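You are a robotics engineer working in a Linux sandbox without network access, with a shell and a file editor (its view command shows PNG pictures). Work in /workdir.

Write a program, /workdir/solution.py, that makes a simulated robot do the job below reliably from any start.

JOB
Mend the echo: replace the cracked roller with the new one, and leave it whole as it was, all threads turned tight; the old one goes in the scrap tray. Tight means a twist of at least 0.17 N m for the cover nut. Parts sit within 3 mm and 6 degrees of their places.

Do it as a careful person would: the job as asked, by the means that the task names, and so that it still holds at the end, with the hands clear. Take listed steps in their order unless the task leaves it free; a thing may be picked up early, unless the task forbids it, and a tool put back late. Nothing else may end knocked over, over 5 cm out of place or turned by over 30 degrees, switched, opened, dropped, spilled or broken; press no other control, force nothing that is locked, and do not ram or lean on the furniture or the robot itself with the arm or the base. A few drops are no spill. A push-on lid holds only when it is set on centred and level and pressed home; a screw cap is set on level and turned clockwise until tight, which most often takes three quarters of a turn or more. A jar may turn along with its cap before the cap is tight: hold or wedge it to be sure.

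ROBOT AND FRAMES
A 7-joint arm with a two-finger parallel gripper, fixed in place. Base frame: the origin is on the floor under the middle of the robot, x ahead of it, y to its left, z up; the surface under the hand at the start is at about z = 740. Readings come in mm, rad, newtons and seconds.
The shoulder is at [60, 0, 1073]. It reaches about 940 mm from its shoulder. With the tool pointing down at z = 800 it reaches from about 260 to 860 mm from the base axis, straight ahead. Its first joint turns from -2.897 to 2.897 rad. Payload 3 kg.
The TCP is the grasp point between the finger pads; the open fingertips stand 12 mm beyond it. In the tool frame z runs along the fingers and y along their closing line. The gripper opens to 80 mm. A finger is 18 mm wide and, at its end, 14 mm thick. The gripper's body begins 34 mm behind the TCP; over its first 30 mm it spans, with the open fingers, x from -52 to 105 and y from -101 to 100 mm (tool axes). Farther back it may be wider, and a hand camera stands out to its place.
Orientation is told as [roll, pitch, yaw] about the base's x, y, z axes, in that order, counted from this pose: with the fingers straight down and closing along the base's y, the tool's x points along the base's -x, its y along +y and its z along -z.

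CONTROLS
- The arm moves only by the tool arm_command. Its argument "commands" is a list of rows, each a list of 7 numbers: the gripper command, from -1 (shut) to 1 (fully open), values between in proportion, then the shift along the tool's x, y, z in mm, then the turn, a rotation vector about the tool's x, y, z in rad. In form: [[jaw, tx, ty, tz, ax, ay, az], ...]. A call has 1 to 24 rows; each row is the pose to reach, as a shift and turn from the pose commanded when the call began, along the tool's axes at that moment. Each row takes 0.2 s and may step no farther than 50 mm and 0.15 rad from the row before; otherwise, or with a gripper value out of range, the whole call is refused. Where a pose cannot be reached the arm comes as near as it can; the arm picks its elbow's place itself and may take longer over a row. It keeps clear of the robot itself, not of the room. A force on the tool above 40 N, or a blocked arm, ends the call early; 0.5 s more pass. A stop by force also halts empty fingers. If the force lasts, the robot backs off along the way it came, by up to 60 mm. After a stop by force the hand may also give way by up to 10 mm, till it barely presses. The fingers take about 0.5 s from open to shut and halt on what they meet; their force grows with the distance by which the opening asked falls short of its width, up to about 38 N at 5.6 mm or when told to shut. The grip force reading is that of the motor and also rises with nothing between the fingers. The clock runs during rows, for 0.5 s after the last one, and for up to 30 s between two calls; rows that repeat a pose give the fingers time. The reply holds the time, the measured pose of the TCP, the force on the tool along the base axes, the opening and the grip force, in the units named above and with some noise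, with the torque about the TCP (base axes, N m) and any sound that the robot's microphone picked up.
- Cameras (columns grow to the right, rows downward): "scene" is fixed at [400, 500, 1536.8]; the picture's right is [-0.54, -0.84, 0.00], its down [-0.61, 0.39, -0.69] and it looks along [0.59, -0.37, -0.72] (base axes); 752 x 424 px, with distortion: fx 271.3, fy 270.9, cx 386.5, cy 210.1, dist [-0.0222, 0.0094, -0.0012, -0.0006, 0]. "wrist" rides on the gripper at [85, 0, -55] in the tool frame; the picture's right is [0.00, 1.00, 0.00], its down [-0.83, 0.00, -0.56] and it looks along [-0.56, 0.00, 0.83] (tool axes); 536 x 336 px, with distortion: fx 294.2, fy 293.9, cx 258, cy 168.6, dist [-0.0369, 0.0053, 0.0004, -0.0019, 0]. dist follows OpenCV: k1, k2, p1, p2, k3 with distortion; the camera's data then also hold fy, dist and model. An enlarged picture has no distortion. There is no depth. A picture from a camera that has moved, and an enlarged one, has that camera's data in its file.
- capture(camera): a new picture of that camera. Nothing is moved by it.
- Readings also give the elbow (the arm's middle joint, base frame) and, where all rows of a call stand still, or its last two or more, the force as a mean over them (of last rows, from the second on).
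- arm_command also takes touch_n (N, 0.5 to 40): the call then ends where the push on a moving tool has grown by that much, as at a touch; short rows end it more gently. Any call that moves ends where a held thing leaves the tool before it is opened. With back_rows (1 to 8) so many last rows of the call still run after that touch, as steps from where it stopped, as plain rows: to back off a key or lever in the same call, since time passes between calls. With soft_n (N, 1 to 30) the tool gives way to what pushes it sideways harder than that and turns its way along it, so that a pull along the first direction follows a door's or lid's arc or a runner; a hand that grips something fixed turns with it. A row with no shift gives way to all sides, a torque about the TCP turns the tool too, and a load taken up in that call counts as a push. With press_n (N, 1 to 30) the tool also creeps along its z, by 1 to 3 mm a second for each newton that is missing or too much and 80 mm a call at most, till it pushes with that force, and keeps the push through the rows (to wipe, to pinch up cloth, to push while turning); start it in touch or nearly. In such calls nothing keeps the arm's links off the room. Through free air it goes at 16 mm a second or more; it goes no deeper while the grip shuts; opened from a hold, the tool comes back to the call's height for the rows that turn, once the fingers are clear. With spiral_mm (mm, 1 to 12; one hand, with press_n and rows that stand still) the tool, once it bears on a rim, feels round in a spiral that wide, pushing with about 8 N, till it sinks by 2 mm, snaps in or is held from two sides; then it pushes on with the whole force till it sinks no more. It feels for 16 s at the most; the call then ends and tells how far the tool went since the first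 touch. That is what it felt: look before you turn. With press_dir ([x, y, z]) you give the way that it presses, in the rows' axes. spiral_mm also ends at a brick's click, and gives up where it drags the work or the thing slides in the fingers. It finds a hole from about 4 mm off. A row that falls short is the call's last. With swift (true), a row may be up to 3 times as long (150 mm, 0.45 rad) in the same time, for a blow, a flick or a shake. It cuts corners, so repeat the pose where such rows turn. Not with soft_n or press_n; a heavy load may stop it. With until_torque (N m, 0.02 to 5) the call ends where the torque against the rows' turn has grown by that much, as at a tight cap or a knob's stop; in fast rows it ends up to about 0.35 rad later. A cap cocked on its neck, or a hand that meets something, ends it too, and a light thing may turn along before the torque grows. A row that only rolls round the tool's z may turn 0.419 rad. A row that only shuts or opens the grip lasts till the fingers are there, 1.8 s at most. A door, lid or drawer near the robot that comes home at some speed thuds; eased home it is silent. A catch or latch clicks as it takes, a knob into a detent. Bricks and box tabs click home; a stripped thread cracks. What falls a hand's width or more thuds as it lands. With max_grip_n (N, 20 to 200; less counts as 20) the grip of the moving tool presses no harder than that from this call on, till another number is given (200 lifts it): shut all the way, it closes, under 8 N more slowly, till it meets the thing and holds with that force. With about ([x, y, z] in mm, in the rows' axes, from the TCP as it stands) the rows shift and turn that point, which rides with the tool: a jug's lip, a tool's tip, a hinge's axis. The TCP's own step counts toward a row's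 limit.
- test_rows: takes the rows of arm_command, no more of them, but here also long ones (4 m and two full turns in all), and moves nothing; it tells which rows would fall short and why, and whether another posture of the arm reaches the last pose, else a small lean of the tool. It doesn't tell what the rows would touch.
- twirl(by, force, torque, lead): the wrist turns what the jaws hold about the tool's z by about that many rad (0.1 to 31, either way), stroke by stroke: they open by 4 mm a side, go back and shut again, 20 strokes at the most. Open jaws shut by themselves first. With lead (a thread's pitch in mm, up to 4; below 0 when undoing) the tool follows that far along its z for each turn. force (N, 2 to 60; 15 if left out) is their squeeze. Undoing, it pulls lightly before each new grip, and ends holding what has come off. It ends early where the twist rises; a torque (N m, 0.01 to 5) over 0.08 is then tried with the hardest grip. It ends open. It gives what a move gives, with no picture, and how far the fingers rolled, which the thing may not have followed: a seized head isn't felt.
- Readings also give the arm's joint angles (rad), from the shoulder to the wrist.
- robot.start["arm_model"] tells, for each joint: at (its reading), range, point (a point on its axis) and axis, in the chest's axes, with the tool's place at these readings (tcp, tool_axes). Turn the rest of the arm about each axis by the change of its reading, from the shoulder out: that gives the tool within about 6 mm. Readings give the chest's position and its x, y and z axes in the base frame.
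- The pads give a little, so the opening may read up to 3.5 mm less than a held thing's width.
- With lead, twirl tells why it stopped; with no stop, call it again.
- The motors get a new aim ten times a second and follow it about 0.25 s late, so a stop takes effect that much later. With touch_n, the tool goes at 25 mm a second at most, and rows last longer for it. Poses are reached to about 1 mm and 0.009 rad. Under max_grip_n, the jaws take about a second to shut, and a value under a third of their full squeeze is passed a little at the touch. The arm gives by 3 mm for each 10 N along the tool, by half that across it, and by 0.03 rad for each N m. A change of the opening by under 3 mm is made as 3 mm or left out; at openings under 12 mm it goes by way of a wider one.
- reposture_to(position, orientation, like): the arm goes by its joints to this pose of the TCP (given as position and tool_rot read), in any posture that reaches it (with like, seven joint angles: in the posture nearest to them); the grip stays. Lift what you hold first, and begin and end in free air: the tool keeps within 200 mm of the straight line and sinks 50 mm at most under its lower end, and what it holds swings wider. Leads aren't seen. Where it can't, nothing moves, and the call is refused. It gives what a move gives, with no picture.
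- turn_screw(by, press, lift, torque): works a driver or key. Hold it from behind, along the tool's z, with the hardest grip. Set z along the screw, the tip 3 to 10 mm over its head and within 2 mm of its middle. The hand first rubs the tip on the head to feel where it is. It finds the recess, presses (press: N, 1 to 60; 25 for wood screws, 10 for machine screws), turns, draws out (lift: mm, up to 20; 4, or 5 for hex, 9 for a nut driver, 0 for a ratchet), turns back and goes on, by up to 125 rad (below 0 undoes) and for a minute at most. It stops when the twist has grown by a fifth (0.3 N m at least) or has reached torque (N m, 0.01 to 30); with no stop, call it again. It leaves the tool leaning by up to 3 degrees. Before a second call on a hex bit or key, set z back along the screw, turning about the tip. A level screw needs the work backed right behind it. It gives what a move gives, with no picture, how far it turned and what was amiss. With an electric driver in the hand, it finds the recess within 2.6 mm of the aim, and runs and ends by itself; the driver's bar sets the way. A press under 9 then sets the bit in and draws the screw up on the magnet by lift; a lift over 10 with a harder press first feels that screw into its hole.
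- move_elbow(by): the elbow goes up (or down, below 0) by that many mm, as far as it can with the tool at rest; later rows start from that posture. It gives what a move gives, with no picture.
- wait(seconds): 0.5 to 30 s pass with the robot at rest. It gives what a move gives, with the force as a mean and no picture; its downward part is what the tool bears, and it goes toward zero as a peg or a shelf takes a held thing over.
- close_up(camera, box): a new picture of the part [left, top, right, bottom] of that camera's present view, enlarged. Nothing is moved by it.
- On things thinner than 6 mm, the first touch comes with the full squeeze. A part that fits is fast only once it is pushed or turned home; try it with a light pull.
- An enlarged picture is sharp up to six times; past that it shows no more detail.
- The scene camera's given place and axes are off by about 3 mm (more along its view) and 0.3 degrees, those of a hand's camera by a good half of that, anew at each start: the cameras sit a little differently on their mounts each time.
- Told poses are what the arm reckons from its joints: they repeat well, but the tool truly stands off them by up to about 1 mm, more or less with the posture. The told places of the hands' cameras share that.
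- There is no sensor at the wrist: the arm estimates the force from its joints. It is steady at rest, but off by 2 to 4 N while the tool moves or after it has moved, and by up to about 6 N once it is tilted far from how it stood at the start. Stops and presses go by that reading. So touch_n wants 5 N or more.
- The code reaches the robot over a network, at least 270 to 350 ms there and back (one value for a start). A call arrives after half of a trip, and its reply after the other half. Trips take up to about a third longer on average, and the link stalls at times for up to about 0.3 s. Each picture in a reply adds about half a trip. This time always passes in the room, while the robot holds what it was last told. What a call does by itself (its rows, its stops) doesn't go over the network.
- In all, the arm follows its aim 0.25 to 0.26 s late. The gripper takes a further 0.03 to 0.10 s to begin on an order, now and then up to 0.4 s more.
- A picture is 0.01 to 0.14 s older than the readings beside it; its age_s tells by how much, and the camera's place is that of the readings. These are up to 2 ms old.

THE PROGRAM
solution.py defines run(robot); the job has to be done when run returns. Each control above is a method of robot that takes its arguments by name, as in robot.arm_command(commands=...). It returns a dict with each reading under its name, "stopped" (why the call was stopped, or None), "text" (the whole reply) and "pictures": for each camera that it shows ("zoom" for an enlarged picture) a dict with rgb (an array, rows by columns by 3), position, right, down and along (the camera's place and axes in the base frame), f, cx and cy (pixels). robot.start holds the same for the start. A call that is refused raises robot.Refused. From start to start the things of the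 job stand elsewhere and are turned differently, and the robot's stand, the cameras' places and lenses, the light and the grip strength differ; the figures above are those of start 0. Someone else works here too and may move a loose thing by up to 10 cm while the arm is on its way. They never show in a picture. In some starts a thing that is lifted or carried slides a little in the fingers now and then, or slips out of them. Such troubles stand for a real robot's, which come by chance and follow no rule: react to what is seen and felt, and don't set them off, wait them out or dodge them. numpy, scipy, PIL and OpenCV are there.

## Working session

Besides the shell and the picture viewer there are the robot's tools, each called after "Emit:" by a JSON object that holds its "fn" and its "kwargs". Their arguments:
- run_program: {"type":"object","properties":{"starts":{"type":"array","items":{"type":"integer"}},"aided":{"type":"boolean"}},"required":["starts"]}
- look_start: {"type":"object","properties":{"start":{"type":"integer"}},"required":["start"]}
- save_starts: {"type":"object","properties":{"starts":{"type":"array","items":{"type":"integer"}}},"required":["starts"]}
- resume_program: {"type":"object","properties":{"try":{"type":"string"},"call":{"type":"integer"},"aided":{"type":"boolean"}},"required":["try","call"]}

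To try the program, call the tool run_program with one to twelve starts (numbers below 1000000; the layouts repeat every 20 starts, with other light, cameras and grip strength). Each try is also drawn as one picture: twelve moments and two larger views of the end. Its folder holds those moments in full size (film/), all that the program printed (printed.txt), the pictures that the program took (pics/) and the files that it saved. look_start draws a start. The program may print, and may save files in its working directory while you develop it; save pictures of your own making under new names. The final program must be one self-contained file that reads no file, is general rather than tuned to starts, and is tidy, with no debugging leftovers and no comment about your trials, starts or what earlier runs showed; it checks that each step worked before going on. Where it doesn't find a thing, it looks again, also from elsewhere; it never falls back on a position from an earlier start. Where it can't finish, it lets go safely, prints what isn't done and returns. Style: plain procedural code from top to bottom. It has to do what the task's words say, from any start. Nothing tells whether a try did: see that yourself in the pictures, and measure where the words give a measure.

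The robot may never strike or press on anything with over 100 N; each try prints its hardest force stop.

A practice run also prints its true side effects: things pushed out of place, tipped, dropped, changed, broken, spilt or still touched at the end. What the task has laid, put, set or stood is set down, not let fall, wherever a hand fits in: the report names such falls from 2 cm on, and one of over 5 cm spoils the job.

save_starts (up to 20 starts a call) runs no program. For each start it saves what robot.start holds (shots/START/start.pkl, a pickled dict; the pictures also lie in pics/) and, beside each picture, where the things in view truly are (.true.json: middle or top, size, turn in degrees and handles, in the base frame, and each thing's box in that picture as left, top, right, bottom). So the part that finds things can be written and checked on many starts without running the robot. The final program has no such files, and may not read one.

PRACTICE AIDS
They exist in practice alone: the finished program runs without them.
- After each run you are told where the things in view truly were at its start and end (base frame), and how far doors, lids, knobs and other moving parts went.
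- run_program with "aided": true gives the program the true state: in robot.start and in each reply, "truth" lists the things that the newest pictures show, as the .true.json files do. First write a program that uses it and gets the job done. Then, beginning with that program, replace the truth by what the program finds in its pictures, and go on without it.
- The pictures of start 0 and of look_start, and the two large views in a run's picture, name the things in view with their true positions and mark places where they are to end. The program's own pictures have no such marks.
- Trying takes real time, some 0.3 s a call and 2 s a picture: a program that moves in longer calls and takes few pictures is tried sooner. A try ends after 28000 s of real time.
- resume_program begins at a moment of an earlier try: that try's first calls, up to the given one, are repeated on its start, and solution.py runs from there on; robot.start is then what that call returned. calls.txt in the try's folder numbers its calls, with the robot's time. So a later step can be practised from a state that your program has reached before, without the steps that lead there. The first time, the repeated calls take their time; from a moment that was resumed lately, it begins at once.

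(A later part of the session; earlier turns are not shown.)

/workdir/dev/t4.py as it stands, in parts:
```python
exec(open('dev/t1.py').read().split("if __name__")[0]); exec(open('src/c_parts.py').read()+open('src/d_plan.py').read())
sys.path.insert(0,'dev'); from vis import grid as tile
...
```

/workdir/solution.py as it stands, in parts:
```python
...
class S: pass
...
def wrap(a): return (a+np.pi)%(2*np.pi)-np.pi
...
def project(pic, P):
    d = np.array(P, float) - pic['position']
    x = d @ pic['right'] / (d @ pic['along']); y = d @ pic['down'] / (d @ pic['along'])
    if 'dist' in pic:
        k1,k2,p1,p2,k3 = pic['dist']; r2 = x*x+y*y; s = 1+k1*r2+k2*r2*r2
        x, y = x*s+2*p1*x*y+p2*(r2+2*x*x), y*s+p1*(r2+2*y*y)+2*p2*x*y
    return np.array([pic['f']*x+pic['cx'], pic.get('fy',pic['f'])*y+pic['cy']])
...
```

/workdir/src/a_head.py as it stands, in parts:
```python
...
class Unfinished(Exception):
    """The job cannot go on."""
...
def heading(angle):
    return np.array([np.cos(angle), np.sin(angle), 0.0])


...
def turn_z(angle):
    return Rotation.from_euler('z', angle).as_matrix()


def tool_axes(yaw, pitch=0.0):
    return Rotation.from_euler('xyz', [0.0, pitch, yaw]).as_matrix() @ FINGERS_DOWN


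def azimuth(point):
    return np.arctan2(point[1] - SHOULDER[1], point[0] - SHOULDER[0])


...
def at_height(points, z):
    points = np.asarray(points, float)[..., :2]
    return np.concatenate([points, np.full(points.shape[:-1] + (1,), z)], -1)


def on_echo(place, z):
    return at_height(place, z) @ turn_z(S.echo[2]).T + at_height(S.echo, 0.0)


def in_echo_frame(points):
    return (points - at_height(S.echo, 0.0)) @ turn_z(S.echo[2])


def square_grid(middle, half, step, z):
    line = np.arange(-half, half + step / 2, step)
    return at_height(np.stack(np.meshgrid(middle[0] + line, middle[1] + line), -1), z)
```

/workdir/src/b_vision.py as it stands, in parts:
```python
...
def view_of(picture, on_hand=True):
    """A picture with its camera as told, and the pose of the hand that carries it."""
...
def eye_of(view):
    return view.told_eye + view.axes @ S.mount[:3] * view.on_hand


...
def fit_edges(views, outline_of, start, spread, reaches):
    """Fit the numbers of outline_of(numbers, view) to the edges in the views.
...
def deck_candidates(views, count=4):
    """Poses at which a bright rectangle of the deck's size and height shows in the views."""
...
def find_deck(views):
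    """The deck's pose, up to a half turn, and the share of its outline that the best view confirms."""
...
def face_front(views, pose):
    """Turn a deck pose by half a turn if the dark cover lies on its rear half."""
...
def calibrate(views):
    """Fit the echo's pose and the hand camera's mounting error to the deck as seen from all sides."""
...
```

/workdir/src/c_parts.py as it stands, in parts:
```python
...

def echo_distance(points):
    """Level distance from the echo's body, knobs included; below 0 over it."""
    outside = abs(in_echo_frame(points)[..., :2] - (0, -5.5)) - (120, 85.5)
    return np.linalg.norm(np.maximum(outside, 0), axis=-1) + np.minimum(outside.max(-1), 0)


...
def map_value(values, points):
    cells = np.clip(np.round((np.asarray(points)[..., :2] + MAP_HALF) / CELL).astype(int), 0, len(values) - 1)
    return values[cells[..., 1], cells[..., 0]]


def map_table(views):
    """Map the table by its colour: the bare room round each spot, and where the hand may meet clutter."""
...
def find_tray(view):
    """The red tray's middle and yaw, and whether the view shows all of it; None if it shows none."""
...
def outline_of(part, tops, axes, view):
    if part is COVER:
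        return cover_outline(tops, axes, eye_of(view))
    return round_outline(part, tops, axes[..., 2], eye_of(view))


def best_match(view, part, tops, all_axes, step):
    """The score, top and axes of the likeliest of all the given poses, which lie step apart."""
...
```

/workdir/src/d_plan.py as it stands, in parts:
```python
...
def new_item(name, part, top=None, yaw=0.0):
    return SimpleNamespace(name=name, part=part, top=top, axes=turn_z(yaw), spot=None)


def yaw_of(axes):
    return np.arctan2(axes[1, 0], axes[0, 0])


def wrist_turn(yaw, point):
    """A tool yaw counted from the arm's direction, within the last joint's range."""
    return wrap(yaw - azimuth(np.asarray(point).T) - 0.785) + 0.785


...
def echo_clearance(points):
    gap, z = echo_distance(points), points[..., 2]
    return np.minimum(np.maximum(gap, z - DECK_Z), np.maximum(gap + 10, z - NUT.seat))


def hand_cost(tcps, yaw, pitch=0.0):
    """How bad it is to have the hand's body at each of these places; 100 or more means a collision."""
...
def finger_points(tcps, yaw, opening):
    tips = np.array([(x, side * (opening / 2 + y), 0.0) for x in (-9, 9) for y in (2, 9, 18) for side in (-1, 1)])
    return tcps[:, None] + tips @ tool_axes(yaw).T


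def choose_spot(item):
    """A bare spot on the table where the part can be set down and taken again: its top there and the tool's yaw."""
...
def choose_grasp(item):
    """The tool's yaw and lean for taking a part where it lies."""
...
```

View /workdir/pics/a.png

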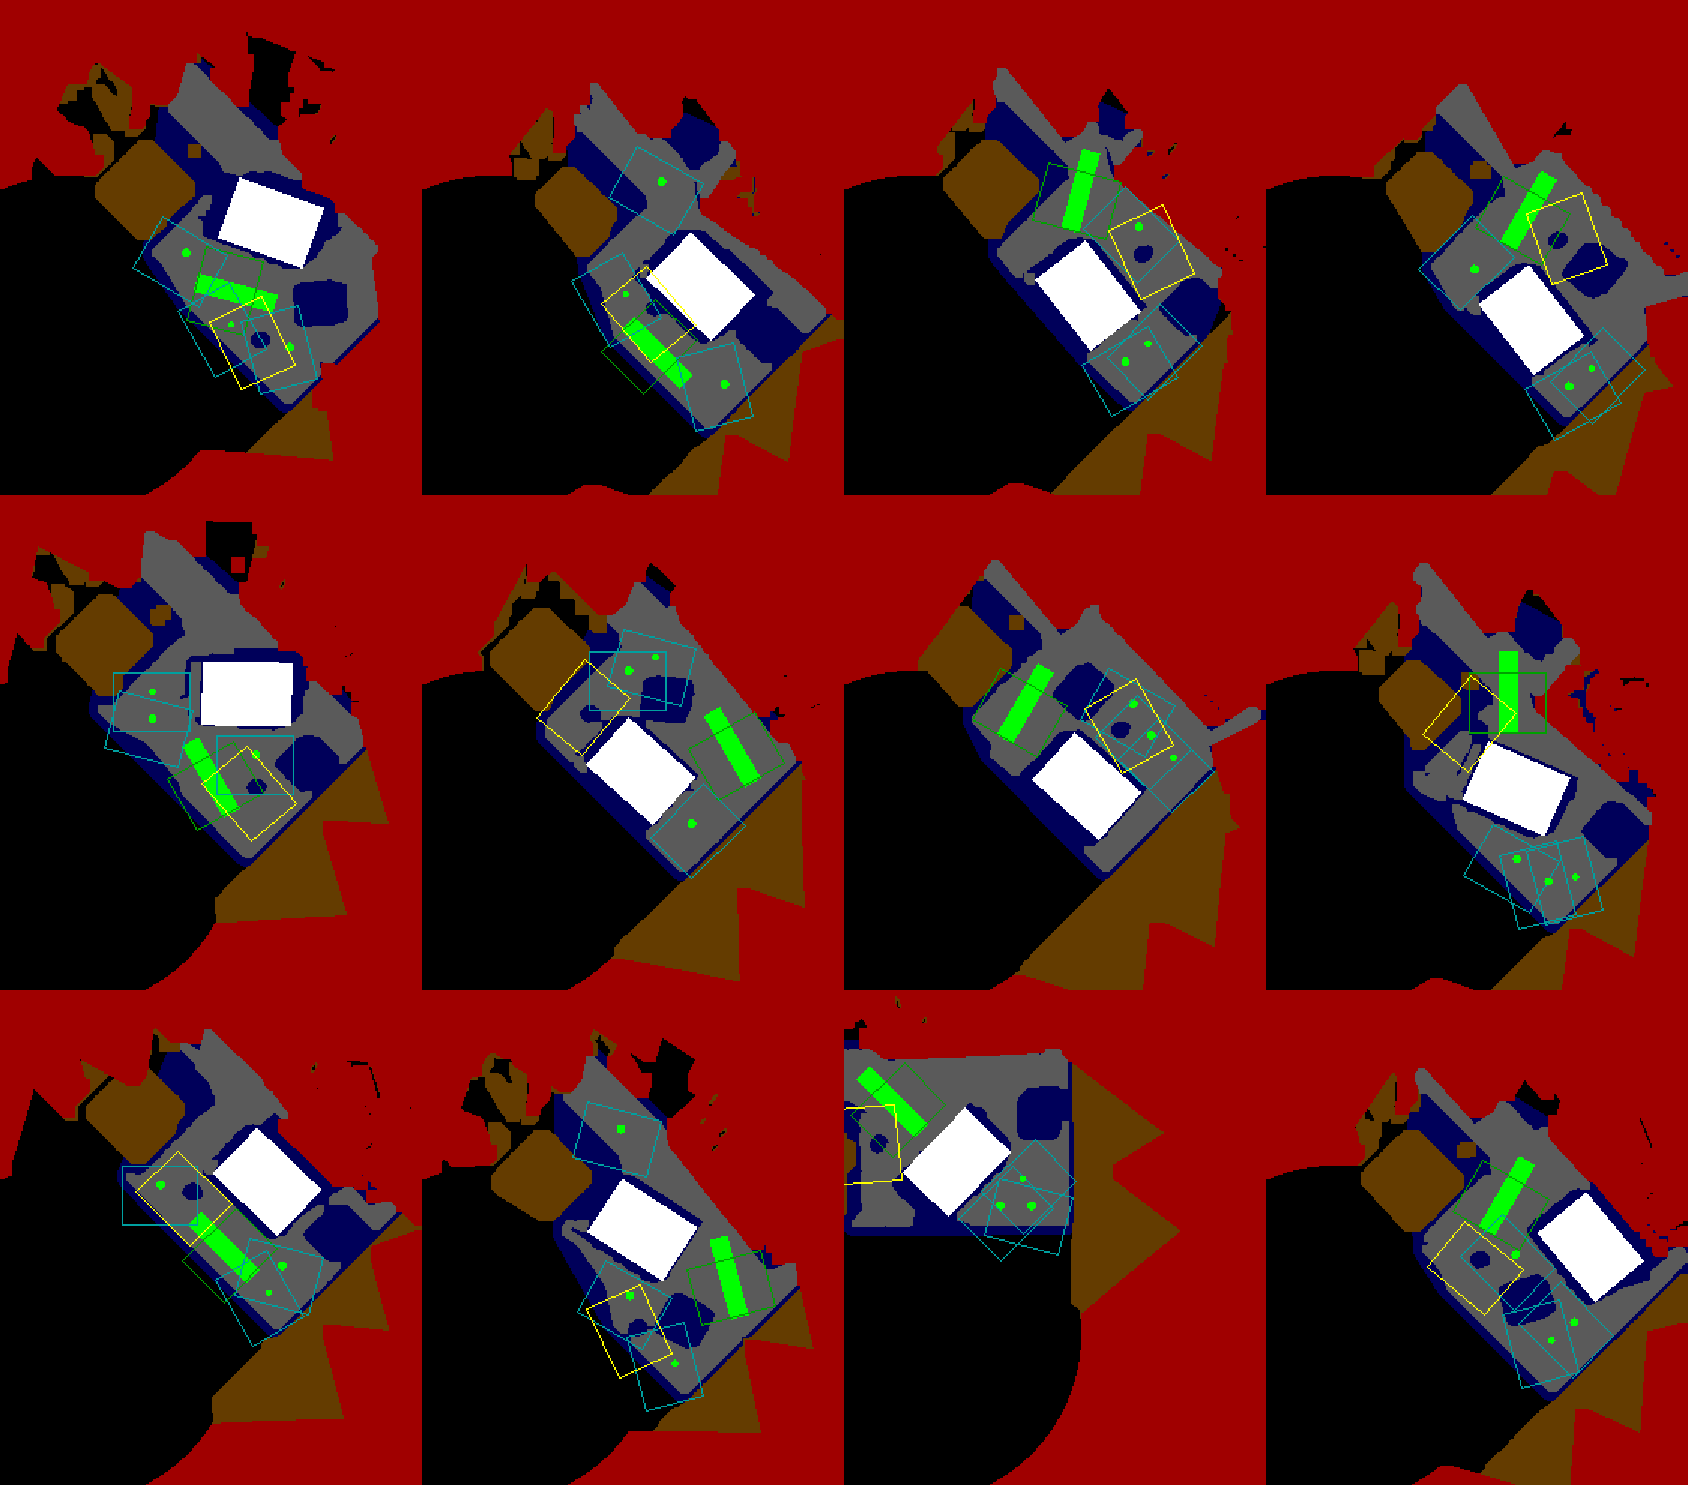

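```bash
cd /workdir; python3 - <<'E'
s=open('src/c_parts.py').read()
s=s.replace('''def echo_distance(points):
    """Level distance from the echo's body, knobs included; below 0 over it."""
    outside = abs(in_echo_frame(points)[..., :2] - (0, -5.5)) - (120, 85.5)
''','''def echo_distance(points, knobs=11.0):
    """Level distance from the echo's body and the knobs on its front; below 0 over it."""
    outside = abs(in_echo_frame(points)[..., :2] + (0, knobs / 2)) - (120, 80 + knobs / 2)
''')
open('src/c_parts.py','w').write(s)
s=open('src/d_plan.py').read()
s=s.replace('''    gap, z = echo_distance(points), points[..., 2]
    return np.minimum(np.maximum(gap, z - DECK_Z), np.maximum(gap + 10, z - NUT.seat))
''','''    gap, z = echo_distance(points, knobs=0), points[..., 2]
    return np.min([np.maximum(echo_distance(points), z - (DECK_Z - 20)), np.maximum(gap, z - DECK_Z),
                   np.maximum(gap + 10, z - NUT.seat)], axis=0)
''')
open('src/d_plan.py','w').write(s)
E
cat > src/e_motion.py <<'E'
# ---------------------------------------------------------------- the arm

def read(reply):
    S.position, S.angles = np.array(reply['position'], float), np.array(reply['tool_rot'], float)
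    S.axes = Rotation.from_euler('xyz', S.angles).as_matrix() @ FINGERS_DOWN
    S.opening = reply['gripper_width']
    return reply


def jaw_for(opening):
    return float(np.clip(opening / 40 - 1, -1, 1))


def send(rows, **options):
    """Run rows and keep track of the pose that is commanded. Tells whether they ran to their end."""
    S.reply = read(S.robot.arm_command(commands=[[float(value) for value in row] for row in rows], **options))
    S.jaw = rows[-1][0]
    done = not S.reply['stopped'] and 'out of reach' not in S.reply['text']
    if done and 'press_n' not in options:
        S.aim = S.aim + S.aim_axes @ rows[-1][1:4]
        S.aim_axes = S.aim_axes @ Rotation.from_rotvec(rows[-1][4:7]).as_matrix()
    else:
        S.aim, S.aim_axes = S.position, S.axes
    return done


def move(target, yaw=None, pitch=None, opening=None, step=40.0, **options):
    """Go to a pose in a straight line, turning the way that the wrist allows. Tells whether it got there."""
    jaw = S.jaw if opening is None else jaw_for(opening)
    while True:
        angles = Rotation.from_matrix(S.aim_axes @ FINGERS_DOWN).as_euler('xyz')
        turn = np.array([-angles[0], 0.0 if pitch is None else pitch - angles[1], 0.0])
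        if yaw is not None:
            turn[2] = (wrist_turn(yaw, target) - wrist_turn(angles[2], S.aim)
                       + wrap(azimuth(target) - azimuth(S.aim)))
        shift = S.aim_axes.T @ (target - S.aim)
        count = int(max(1, np.ceil(np.linalg.norm(shift) / step), np.ceil(np.linalg.norm(turn) / 0.14)))
        rows = []
        for share in np.arange(1, min(count, 20) + 1) / count:
            axes = Rotation.from_euler('xyz', angles + share * turn).as_matrix() @ FINGERS_DOWN
            rows.append([jaw, *(share * shift), *Rotation.from_matrix(S.aim_axes.T @ axes).as_rotvec()])
        done = send(rows, **options)
        if count <= 20 or not done:
            return done


def rise(z, **options):
    return move(at_height(S.aim, z), **options)


def travel(target, yaw, pitch=0.0, opening=None, z=TRAVEL_Z):
    """Go up, over and down to a pose."""
    z = max(z, target[2]) + 70 * abs(pitch)
    step = 40.0 if S.held is None else 28.0
    return ((S.aim[2] > z - 5 or rise(z, step=step))
            and move(at_height(target, z), yaw, pitch, opening, step)
            and (target[2] > z - 0.5 or move(target, yaw, pitch, step=step)))


def steer(target, yaw, pitch=0.0, **options):
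    """A short move that also takes out what the arm now stands off its commanded pose."""
    return move(target + (S.aim - S.position) * [1, 1, 0], yaw + wrap(yaw_of(S.aim_axes) - yaw_of(S.axes)), pitch,
                **options)


def set_grip(opening, **options):
    return send([[jaw_for(opening), 0, 0, 0, 0, 0, 0]], **options)


def look():
    return view_of(S.robot.capture(camera='wrist')['pictures']['wrist'])


def look_closely(point, zoom):
    """An enlarged picture round a point."""
    known = S.first_view
    middle = project(known, known.position + known.axes @ S.axes.T @ (point - S.position))
    size = np.array(known.grey.shape[::-1])
    corner = np.clip(middle - size / zoom / 2, 0, size - size / zoom)
    box = [int(value) for value in (*corner, *(corner + size / zoom))]
    return view_of(S.robot.close_up(camera='wrist', box=box)['pictures']['zoom'])


E
cat > src/f_job.py <<'E'
# ---------------------------------------------------------------- looking for things

def survey(angle, reach=490.0):
    travel(at_height(SHOULDER + reach * heading(angle)[:2], 1070.0), angle, 0.33, 80)
    return look()


def find_echo(scene):
    """Find the echo, measure it and the hand camera's mounting, and return the views from high up."""
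    hint = azimuth(deck_candidates([scene, S.first_view], 1)[0])
    for middle in (hint, azimuth(S.position), hint + 1.0, hint - 1.0):
        views = [survey(middle + side) for side in (-0.4, 0.0, 0.4)]
        pose, share = find_deck(views)
        if share > 0.6:
            break
    else:
        raise Unfinished('the echo was not found')
    S.echo = face_front(views, pose)
    for yaw, z, back in ((S.echo[2] + np.pi / 2, 980, 50), (azimuth(pose) + 2.35, 910, 50),
                         (azimuth(pose) + 0.8, 910, 40), (azimuth(pose) - 0.8, 910, 50)):
        travel(at_height(pose, z) - back * heading(yaw), yaw)
        views.append(look())
    share = calibrate(views)
    print('calibrated', S.echo, S.mount, share)
    if share < 0.55:
        raise Unfinished('the echo could not be measured')
    return views[:4]


def check_echo(view):
    """Measure the echo anew in a view from nearby."""
    pose, share, found = fit_edges([view], deck_outline, S.echo, (2, 2, 0.02), (8, 4, 2))
    print('  echo', (pose - S.echo) * [1, 1, 57.3], round(share, 2), found)
    if share > 0.4 and found > 30:
        S.echo = pose


def measure(view, item, half):
    """Look for a part within half (mm) of where it was, and note its exact place. Returns the match's score."""
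    part = item.part
    turns = np.arange(-0.06, 0.07, 0.015) if part is COVER else [0.0]
    score, top, axes = best_match(view, part, square_grid(item.top, half, 1.0, item.top[2]),
                                  [turn_z(turn) @ item.axes for turn in turns], 1.0)
    if top is None:
        return 0.0
    pixel = view.focal[0] / np.linalg.norm(top - eye_of(view))

    def placed(numbers, view):
        return outline_of(part, top + at_height(numbers, 0.0), turn_z(numbers[2]) @ axes, view)

    numbers, share, _ = fit_edges([view], placed, (0, 0, 0), (1, 1, 0.02), (max(3, round(1.2 * pixel)), max(2, round(0.5 * pixel))))
    print('  measure', item.name, round(score, 2), round(share, 2), top + at_height(numbers, 0.0) - item.top, numbers)
    if score > 0.45:
        item.top, item.axes = top + at_height(numbers, 0.0), turn_z(numbers[2]) @ axes
    return score


def find_new_roller(views):
    tops = square_grid(S.echo, 600, 2.5, TABLE_Z + ROLLER.height).reshape(-1, 3)
    tops = tops[map_value(S.on_table, tops) & (map_value(S.room, tops) < 1) & (echo_distance(tops) > 10)]
    score, top, _ = max((best_match(view, ROLLER, tops, [np.eye(3)], 2.5) for view in views), key=lambda m: m[0])
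    if score < 0.65:
        raise Unfinished('the new roller was not found')
    return top


# ---------------------------------------------------------------- taking and setting down

def holds(part):
    return abs(S.opening - part.width) < 3 and S.reply['grasp_force'] > 5


def close_on(item):
    set_grip(0, max_grip_n=item.part.squeeze)
    if not holds(item.part):
        raise Unfinished(f'no hold on {item.name} {S.opening}')
    S.held = item
    S.held_top, S.held_axes = S.axes.T @ (item.top - S.position) * [1, 0, 1], S.axes.T @ item.axes


def let_go(opening):
    item, S.held = S.held, None
    item.top, item.axes = S.position + S.axes @ S.held_top, S.axes @ S.held_axes
    set_grip(opening)


def lower_onto(item, yaw, pitch=0.0):
    """Bring the open fingers down round a part."""
    tcp = item.top + (item.part.grip + 4 * abs(pitch)) * UP
    return (steer(tcp + 18 * UP, yaw, pitch, touch_n=10) and steer(tcp, yaw, pitch, touch_n=8))


def pick_up(item):
    part = item.part
    yaw, pitch = choose_grasp(item)
    print('pick', item.name, item.top, round(wrist_turn(yaw, item.top), 2), pitch)
    if not travel(item.top + (125 if part is COVER else 72) * UP, yaw, pitch, part.width + 14):
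        raise Unfinished('travel')
    view = look()
    if part is not COVER:
        view = look_closely(item.top - 5 * UP, 2.5)
    if measure(view, item, 8) < 0.45:
        raise Unfinished('not seen')
    if part is COVER:
        yaw += wrap(2 * (yaw_of(item.axes) - yaw)) / 2
    if not lower_onto(item, yaw, pitch):
        raise Unfinished('lower')
    close_on(item)
    inspect_held(item)
    return pitch


def inspect_held(item):
    if item.part is COVER:
        look()
    else:
        look_closely(S.position + S.axes @ (S.held_top + [0, 0, 5]), 3)


def pose_for(top, yaw, pitch=0.0):
    """Where the TCP has to be for the held part's top to be at top."""
    return top - tool_axes(yaw, pitch) @ S.held_top


def set_down(top, yaw, pitch=0.0):
    item = S.held
    tcp = pose_for(top, yaw, pitch)
    if not travel(tcp + 45 * UP, yaw, pitch):
        raise Unfinished('travel')
    move(tcp - 4 * UP, touch_n=6)
    print('  set down', item.name, S.position - tcp)
    let_go(item.part.width + 12)
    item.top[2] = top[2]
    rise(TRAVEL_Z)


def park(item, pitch=0.0):
    top, yaw = item.spot or choose_spot(item)
    set_down(top, yaw, pitch)
    item.spot = None


# ---------------------------------------------------------------- the steps of the job

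def stroke(sense, sink=0.0, **options):
    """Shut the fingers on a nut and turn it half a turn; sense 1 tightens."""
    turns = [[-1, 0, 0, sink, 0, 0, sense * np.pi * k / 8] for k in (1, 2, 3, 4, 5, 6, 7, 8, 8)]
    sinking = [[-1, 0, 0, sink, 0, 0, 0]] if sink else []
    return send([[-1, 0, 0, 0, 0, 0, 0]] + sinking + turns, max_grip_n=200, **options)


def swing_back(tcp, yaw):
    """Let go of the nut and turn back to the start of a stroke."""
    jaw = jaw_for(NUT.width + 9)
    now = yaw_of(S.aim_axes @ FINGERS_DOWN)
    turn = wrist_turn(now, tcp) - wrist_turn(yaw, tcp)
    count = int(np.ceil(abs(turn) / 0.4))
    rows = [[jaw, 0, 0, 0, 0, 0, turn * k / count] for k in range(count + 1)]
    level = Rotation.from_matrix(S.aim_axes.T @ tool_axes(yaw)).as_rotvec()
    return send(rows + [[jaw, *(S.aim_axes.T @ (tcp - S.aim)), *level]])


def is_fast():
    """Whether the gripped nut holds against a light pull."""
    start = S.aim
    if move(start + 5 * UP, touch_n=7):
        return False
    return True


def take_nut_off(item, stud):
    yaw = azimuth(item.top) + 0.3 - np.pi / 2
    travel(on_echo(stud, 915), yaw, 0.0, NUT.width + 12)
    view = look()
    check_echo(view)
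    item.top = on_echo(stud, NUT.seat)
    measure(view, item, 3)
    item.top = on_echo(stud, NUT.seat)
    if not lower_onto(item, yaw):
        raise Unfinished('lower')
    for count in range(1, 31):
        stroke(-1)
        item.top = on_echo(stud, NUT.seat + min(5.0, 0.4 * count))
        if count >= 12:
            S.held, S.held_top, S.held_axes = item, S.axes.T @ (item.top - S.position) * [0, 0, 1], FINGERS_DOWN
            if not is_fast():
                break
            S.held = None
        swing_back(item.top, yaw)
    print('nut off after', count)
    rise(TRAVEL_Z)
    inspect_held(item)
    park(item)


def cover_yaw():
    return min((S.echo[2], S.echo[2] + np.pi), key=lambda yaw: abs(wrist_turn(yaw, S.echo) - 0.6))


def take_off(item, place, yaw):
    part = item.part
    travel(on_echo(place, part.seat + 72), yaw, 0.0, part.width + 10)
    view = look()
    check_echo(view)
    item.top = on_echo(place, part.seat)
    if part is not COVER:
        view = look_closely(item.top - 5 * UP, 2.5)
    measure(view, item, 3)
    item.top, item.axes = on_echo(place, part.seat), turn_z(yaw)
    if not lower_onto(item, yaw):
        raise Unfinished('lower')
    close_on(item)
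    rise(S.aim[2] + part.tip - part.seat + 5, step=6)
    rise(TRAVEL_Z)
    if not holds(part):
        raise Unfinished('lost')
    inspect_held(item)


def tray_pose():
    """Where and how the hand best lowers the roller into the tray."""
    options = []
    for yaw in S.tray.yaw + np.arange(0, 2 * np.pi, np.pi / 24):
        tops = square_grid(S.tray.middle, 24, 6.0, TABLE_Z + 4 + ROLLER.height).reshape(-1, 3)
        inside = at_height(S.tray.middle, 0.0)
        points = finger_points(tops, yaw, ROLLER.width + 4)
        room = np.minimum(45 - abs((points - inside) @ turn_z(S.tray.yaw))[..., :2].max((-1, -2)),
                          45 - ROLLER.radius - abs((tops - inside) @ turn_z(S.tray.yaw))[..., :2].max(-1))
        cost = hand_cost(tops, yaw) + 100 * (room < 2) + 2 * np.maximum(0, 10 - room) + 0.05 * np.linalg.norm((tops - inside)[:, :2], axis=-1)
        options.append((cost.min(), yaw, *tops[np.argmin(cost)]))
    best = min(options)
    print('tray', best)
    return np.array(best[2:]), best[1]


def scrap(item):
    top, yaw = tray_pose()
    travel(at_height(S.tray.middle, TRAVEL_Z + 10), yaw)
    tray = find_tray(look())
    print('  tray', tray, S.tray)
    if tray is None or not tray.whole:
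        raise Unfinished('tray')
    S.tray = tray
    set_down(*tray_pose())


def put_on(item, place, yaw):
    part = item.part
    travel(pose_for(on_echo(place, part.tip + 10), yaw), yaw)
    check_echo(look())
    if part is not COVER:
        inspect_held(item)
    else:
        yaw += wrap(2 * (S.echo[2] - yaw)) / 2
    steer(pose_for(on_echo(place, part.tip + 6), yaw), yaw)
    steer(pose_for(on_echo(place, part.tip + 2.5), yaw), yaw)
    print('  over', item.name, S.position - pose_for(on_echo(place, part.tip + 2.5), yaw), wrap(S.angles[2] - yaw), S.angles[:2])
    seat = pose_for(on_echo(place, part.seat + (5 if part is NUT else 0)), yaw)
    steer(seat - 3 * UP, yaw, touch_n=6)
    print('  touch', S.position - seat)
    if S.position[2] > seat[2] + 2 or part is CAP:
        send([[-1, 0, 0, 0, 0, 0, 0]] * 4, press_n=12 if part is CAP else 8, spiral_mm=4)
        print('  spiral', S.position - seat, S.reply['text'][-300:])
    if S.position[2] > seat[2] + 2:
        raise Unfinished('not on')


def twist():
    return -np.mean([read(S.robot.wait(seconds=0.5))['moment'][2] for _ in range(4)])


def screw_on(item, stud):
    yaw = azimuth(on_echo(stud, 0)) + 0.3 + np.pi / 2
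    put_on(item, stud, yaw)
    S.held = None
    for count in range(1, 17):
        done = stroke(1, 1.0 if count < 3 else 0.0)
        print('  stroke', count, S.reply['moment'], S.reply['wrist_force'], round(twist(), 2) if count > 10 else '')
        swing_back(on_echo(stud, max(NUT.seat, NUT.seat + 5 - 0.4 * count)), yaw)
        if count > 10:
            print('     free', round(twist(), 2))
    item.top = on_echo(stud, NUT.seat)
    rise(915)
    look()


def mend(scene):
    views = find_echo(scene)
    map_table(views)
    S.tray = max((tray for tray in map(find_tray, views) if tray), key=lambda tray: (tray.whole, tray.area))
    nuts = [new_item('cover nut', NUT, on_echo(stud, NUT.seat)) for stud in STUDS]
    cover = new_item('head cover', COVER, on_echo(COVER_MIDDLE, COVER.seat), cover_yaw())
    cap = new_item('roller cap', CAP, on_echo(SPINDLE, CAP.seat))
    old = new_item('cracked roller', ROLLER, on_echo(SPINDLE, ROLLER.seat))
    new = new_item('new roller', ROLLER, find_new_roller(views))
    S.items = [cover, *nuts, cap, old, new]
    for item in (cover, *nuts, cap):
        item.spot = choose_spot(item)
    facing = S.echo[2] + np.pi / 2
    for nut, stud in zip(nuts, STUDS):
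        take_nut_off(nut, stud)
    take_off(cover, COVER_MIDDLE, cover_yaw())
    park(cover)
    take_off(cap, SPINDLE, facing)
    park(cap)
    take_off(old, SPINDLE, facing)
    scrap(old)
    pitch = pick_up(new)
    if pitch:
        park(new, pitch)
        pick_up(new)
    put_on(new, SPINDLE, facing)
    let_go(40)
    pick_up(cap)
    put_on(cap, SPINDLE, facing)
    let_go(30)
    pick_up(cover)
    put_on(cover, COVER_MIDDLE, cover_yaw())
    let_go(62)
    for nut, stud in zip(nuts, STUDS):
        pick_up(nut)
        screw_on(nut, stud)
    travel(at_height(S.echo, 1000), facing)
    look()


def run(robot):
    S.robot, S.held, S.mount = robot, None, np.zeros(6)
    S.reply = read(robot.start)
    S.aim, S.aim_axes, S.jaw = S.position, S.axes, jaw_for(S.opening)
    S.first_view = view_of(robot.start['pictures']['wrist'])
    try:
        mend(view_of(robot.start['pictures']['scene'], on_hand=False))
    except Unfinished as reason:
        print('Not done:', reason)
        look()
E
cat > dev/hook.py <<'E'


# ======== development hook ========
import pickle as _pickle, builtins as _b, sys as _sys, traceback as _tb
np.set_printoptions(precision=2, suppress=True, linewidth=200)
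_LOG, _TXT = [], []
def print(*a):
    _TXT.append(f"[{len(_LOG)} t={S.reply['time']}] " + ' '.join(str(x) for x in a))
class _Spy:
    def __init__(self, robot): self._r = robot; self.start = robot.start; self.Refused = robot.Refused
    def __getattr__(self, name):
        def call(**kw):
            r = getattr(self._r, name)(**kw)
            f = _sys._getframe(1); stack = []
            while f and f.f_code.co_name != 'run': stack.append(f.f_code.co_name); f = f.f_back
            e = dict(name=name, kw=kw, reply=dict(r), stack=stack[::-1])
            if name in ('capture', 'close_up'):
                e['state'] = dict(position=S.position, axes=S.axes, opening=S.opening, mount=np.array(S.mount), echo=getattr(S, 'echo', None),
                    held=getattr(S.held, 'name', None), held_top=getattr(S, 'held_top', None), held_axes=getattr(S, 'held_axes', None),
                    items=[(i.name, np.array(i.top), np.array(i.axes)) for i in getattr(S, 'items', [])])
            _LOG.append(e)
            if r.get('stopped') and 'touch' not in str(r['stopped']) or r.get('heard') or 'out of reach' in r.get('text', ''):
                print('   !!', '>'.join(stack[::-1][1:]), str(r.get('stopped'))[:110], r.get('heard'), r.get('position'), 'REACH' * ('out of reach' in r['text']))
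            return r
        return call
_run = run
def run(robot):
    try:
        _run(_Spy(robot))
    except Exception:
        _TXT.append(_tb.format_exc())
    open('log.txt', 'w').write('\n'.join(_TXT) + '\n')
    _pickle.dump(dict(log=_LOG, start=robot.start), open('log.pkl', 'wb'))
    _b.print(_TXT[-1][-300:] if _TXT else '')
E
cat > dev/build.sh <<'E'
#!/bin/sh
cd /workdir; cat src/[a-z]_*.py > dev/core.py
if [ "$1" = final ]; then cp dev/core.py solution.py; else cat dev/core.py dev/hook.py > solution.py; fi
python3 -c "import ast;ast.parse(open('/workdir/solution.py').read())"; wc -l solution.py
E
chmod +x dev/build.sh; dev/build.sh; python3 -m pyflakes solution.py 2>&1 | head
```

```text
987 solution.py
python3.13: No module named pyflakes
```

Emit:
{"fn": "run_program", "kwargs": {"starts": [22,39,23,37], "aided": true}}

```text
start 22: the program ran to its end; ended at 811 s after 409 calls; force stops 0; side effects: none; picture: runs/016_start22/film.png
truly, at the start (base frame, mm): tape echo middle [621.0, 154.0, 794.0], turned -44.0 degrees; new roller middle [504.0, 99.0, 747.0], turned -32.0 degrees; head cover middle [607.0, 140.0, 826.0], turned -44.0 degrees; cover nut middle [537.0, 209.0, 844.0], turned -44.0 degrees; cover nut middle [677.0, 72.0, 844.0], turned -44.0 degrees; scrap tray top [799.0, 28.0, 744.0], turned -45.0 degrees
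truly, at the end (base frame, mm): tape echo middle [619.0, 153.0, 794.0], turned -44.0 degrees; head cover middle [604.0, 139.0, 826.0], turned -44.0 degrees; cover nut middle [535.0, 208.0, 844.0], turned -82.0 degrees; cover nut middle [675.0, 71.0, 844.0], turned 89.0 degrees; cracked roller middle [793.0, 29.0, 751.0], turned 45.0 degrees; scrap tray top [799.0, 28.0, 744.0], turned -45.0 degrees; echo leaflet middle [854.0, 318.0, 873.0], turned -35.0 degrees; scrap tray middle [799.0, 28.0, 753.0], turned -45.0 degrees
[404 t=799.1]      free 0.05

start 39: the program ran to its end; ended at 777 s after 390 calls; force stops 0; side effects: none; picture: runs/016_start39/film.png
truly, at the start (base frame, mm): tape echo middle [743.0, 233.0, 794.0], turned -50.0 degrees; new roller middle [454.0, 199.0, 747.0], turned 30.0 degrees; head cover middle [728.0, 220.0, 826.0], turned -50.0 degrees; cover nut middle [666.0, 296.0, 844.0], turned -50.0 degrees; cover nut middle [791.0, 145.0, 844.0], turned -50.0 degrees; scrap tray top [580.0, 93.0, 744.0], turned 106.0 degrees; scrap tray middle [580.0, 93.0, 753.0], turned 106.0 degrees
truly, at the end (base frame, mm): tape echo middle [741.0, 231.0, 794.0], turned -51.0 degrees; head cover middle [726.0, 218.0, 826.0], turned -51.0 degrees; cover nut middle [665.0, 296.0, 844.0], turned -92.0 degrees; cover nut middle [787.0, 143.0, 844.0], turned -80.0 degrees; cracked roller middle [582.0, 97.0, 751.0], turned -44.0 degrees; scrap tray top [580.0, 93.0, 744.0], turned 106.0 degrees; echo leaflet middle [856.0, 438.0, 873.0], turned -47.0 degrees; scrap tray middle [580.0, 93.0, 753.0], turned 106.0 degrees
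[385 t=765.0]      free 0.19

start 23: the program ran to its end; ended at 322 s after 151 calls; force stops 1, the hardest at 40 N; side effects: none; picture: runs/016_start23/film.png
truly, at the start (base frame, mm): tape echo middle [528.0, 130.0, 794.0], turned -52.0 degrees; new roller middle [676.0, 237.0, 747.0], turned 88.0 degrees; head cover middle [512.0, 118.0, 826.0], turned -52.0 degrees; cover nut middle [452.0, 195.0, 844.0], turned -52.0 degrees; cover nut middle [573.0, 41.0, 844.0], turned -52.0 degrees; scrap tray top [799.0, 99.0, 744.0], turned -45.0 degrees
truly, at the end (base frame, mm): tape echo middle [528.0, 130.0, 794.0], turned -51.0 degrees; new roller middle [757.0, 263.0, 747.0], turned 62.0 degrees; head cover middle [508.0, 413.0, 750.0], turned -105.0 degrees; roller cap middle [664.0, 314.0, 746.0], turned -44.0 degrees; cover nut middle [376.0, 265.0, 747.0], turned 132.0 degrees; cover nut middle [627.0, -45.0, 747.0], turned 136.0 degrees; echo leaflet middle [821.0, 387.0, 873.0], turned -40.0 degrees; caddy middle [293.0, 434.0, 766.0], turned -45.0 degrees
[150 t=321.5] Not done: no hold on new roller 0.0

start 37: the program ran to its end; ended at 349 s after 182 calls; force stops 0; side effects: none; picture: runs/016_start37/film.png
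truly, at the start (base frame, mm): tape echo middle [178.0, 459.0, 794.0], turned 46.0 degrees; new roller middle [-28.0, 510.0, 747.0], turned -169.0 degrees; head cover middle [192.0, 446.0, 826.0], turned 46.0 degrees; cover nut middle [124.0, 375.0, 844.0], turned 46.0 degrees; cover nut middle [260.0, 516.0, 844.0], turned 46.0 degrees; scrap tray top [395.0, 585.0, 744.0], turned 0.0 degrees; scrap tray middle [395.0, 585.0, 753.0], turned 0.0 degrees
truly, at the end (base frame, mm): tape echo middle [178.0, 459.0, 794.0], turned 46.0 degrees; new roller middle [218.0, 472.0, 811.0], turned -38.0 degrees; head cover middle [5.0, 636.0, 750.0], turned 150.0 degrees; roller cap middle [217.0, 472.0, 825.0], turned 46.0 degrees; cover nut middle [295.0, 343.0, 747.0], turned 1.0 degrees; cover nut middle [377.0, 356.0, 747.0], turned 106.0 degrees; cracked roller middle [399.0, 589.0, 751.0], turned -45.0 degrees; scrap tray top [395.0, 585.0, 744.0], turned 0.0 degrees; caddy middle [-200.0, 464.0, 766.0], turned 0.0 degrees; echo leaflet middle [197.0, 842.0, 873.0], turned 3.0 degrees; caddy leaflet middle [-270.0, 864.0, 873.0], turned 0.0 degrees; scrap tray middle [395.0, 585.0, 753.0], turned 0.0 degrees
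[181 t=347.8] Not done: not seen
```

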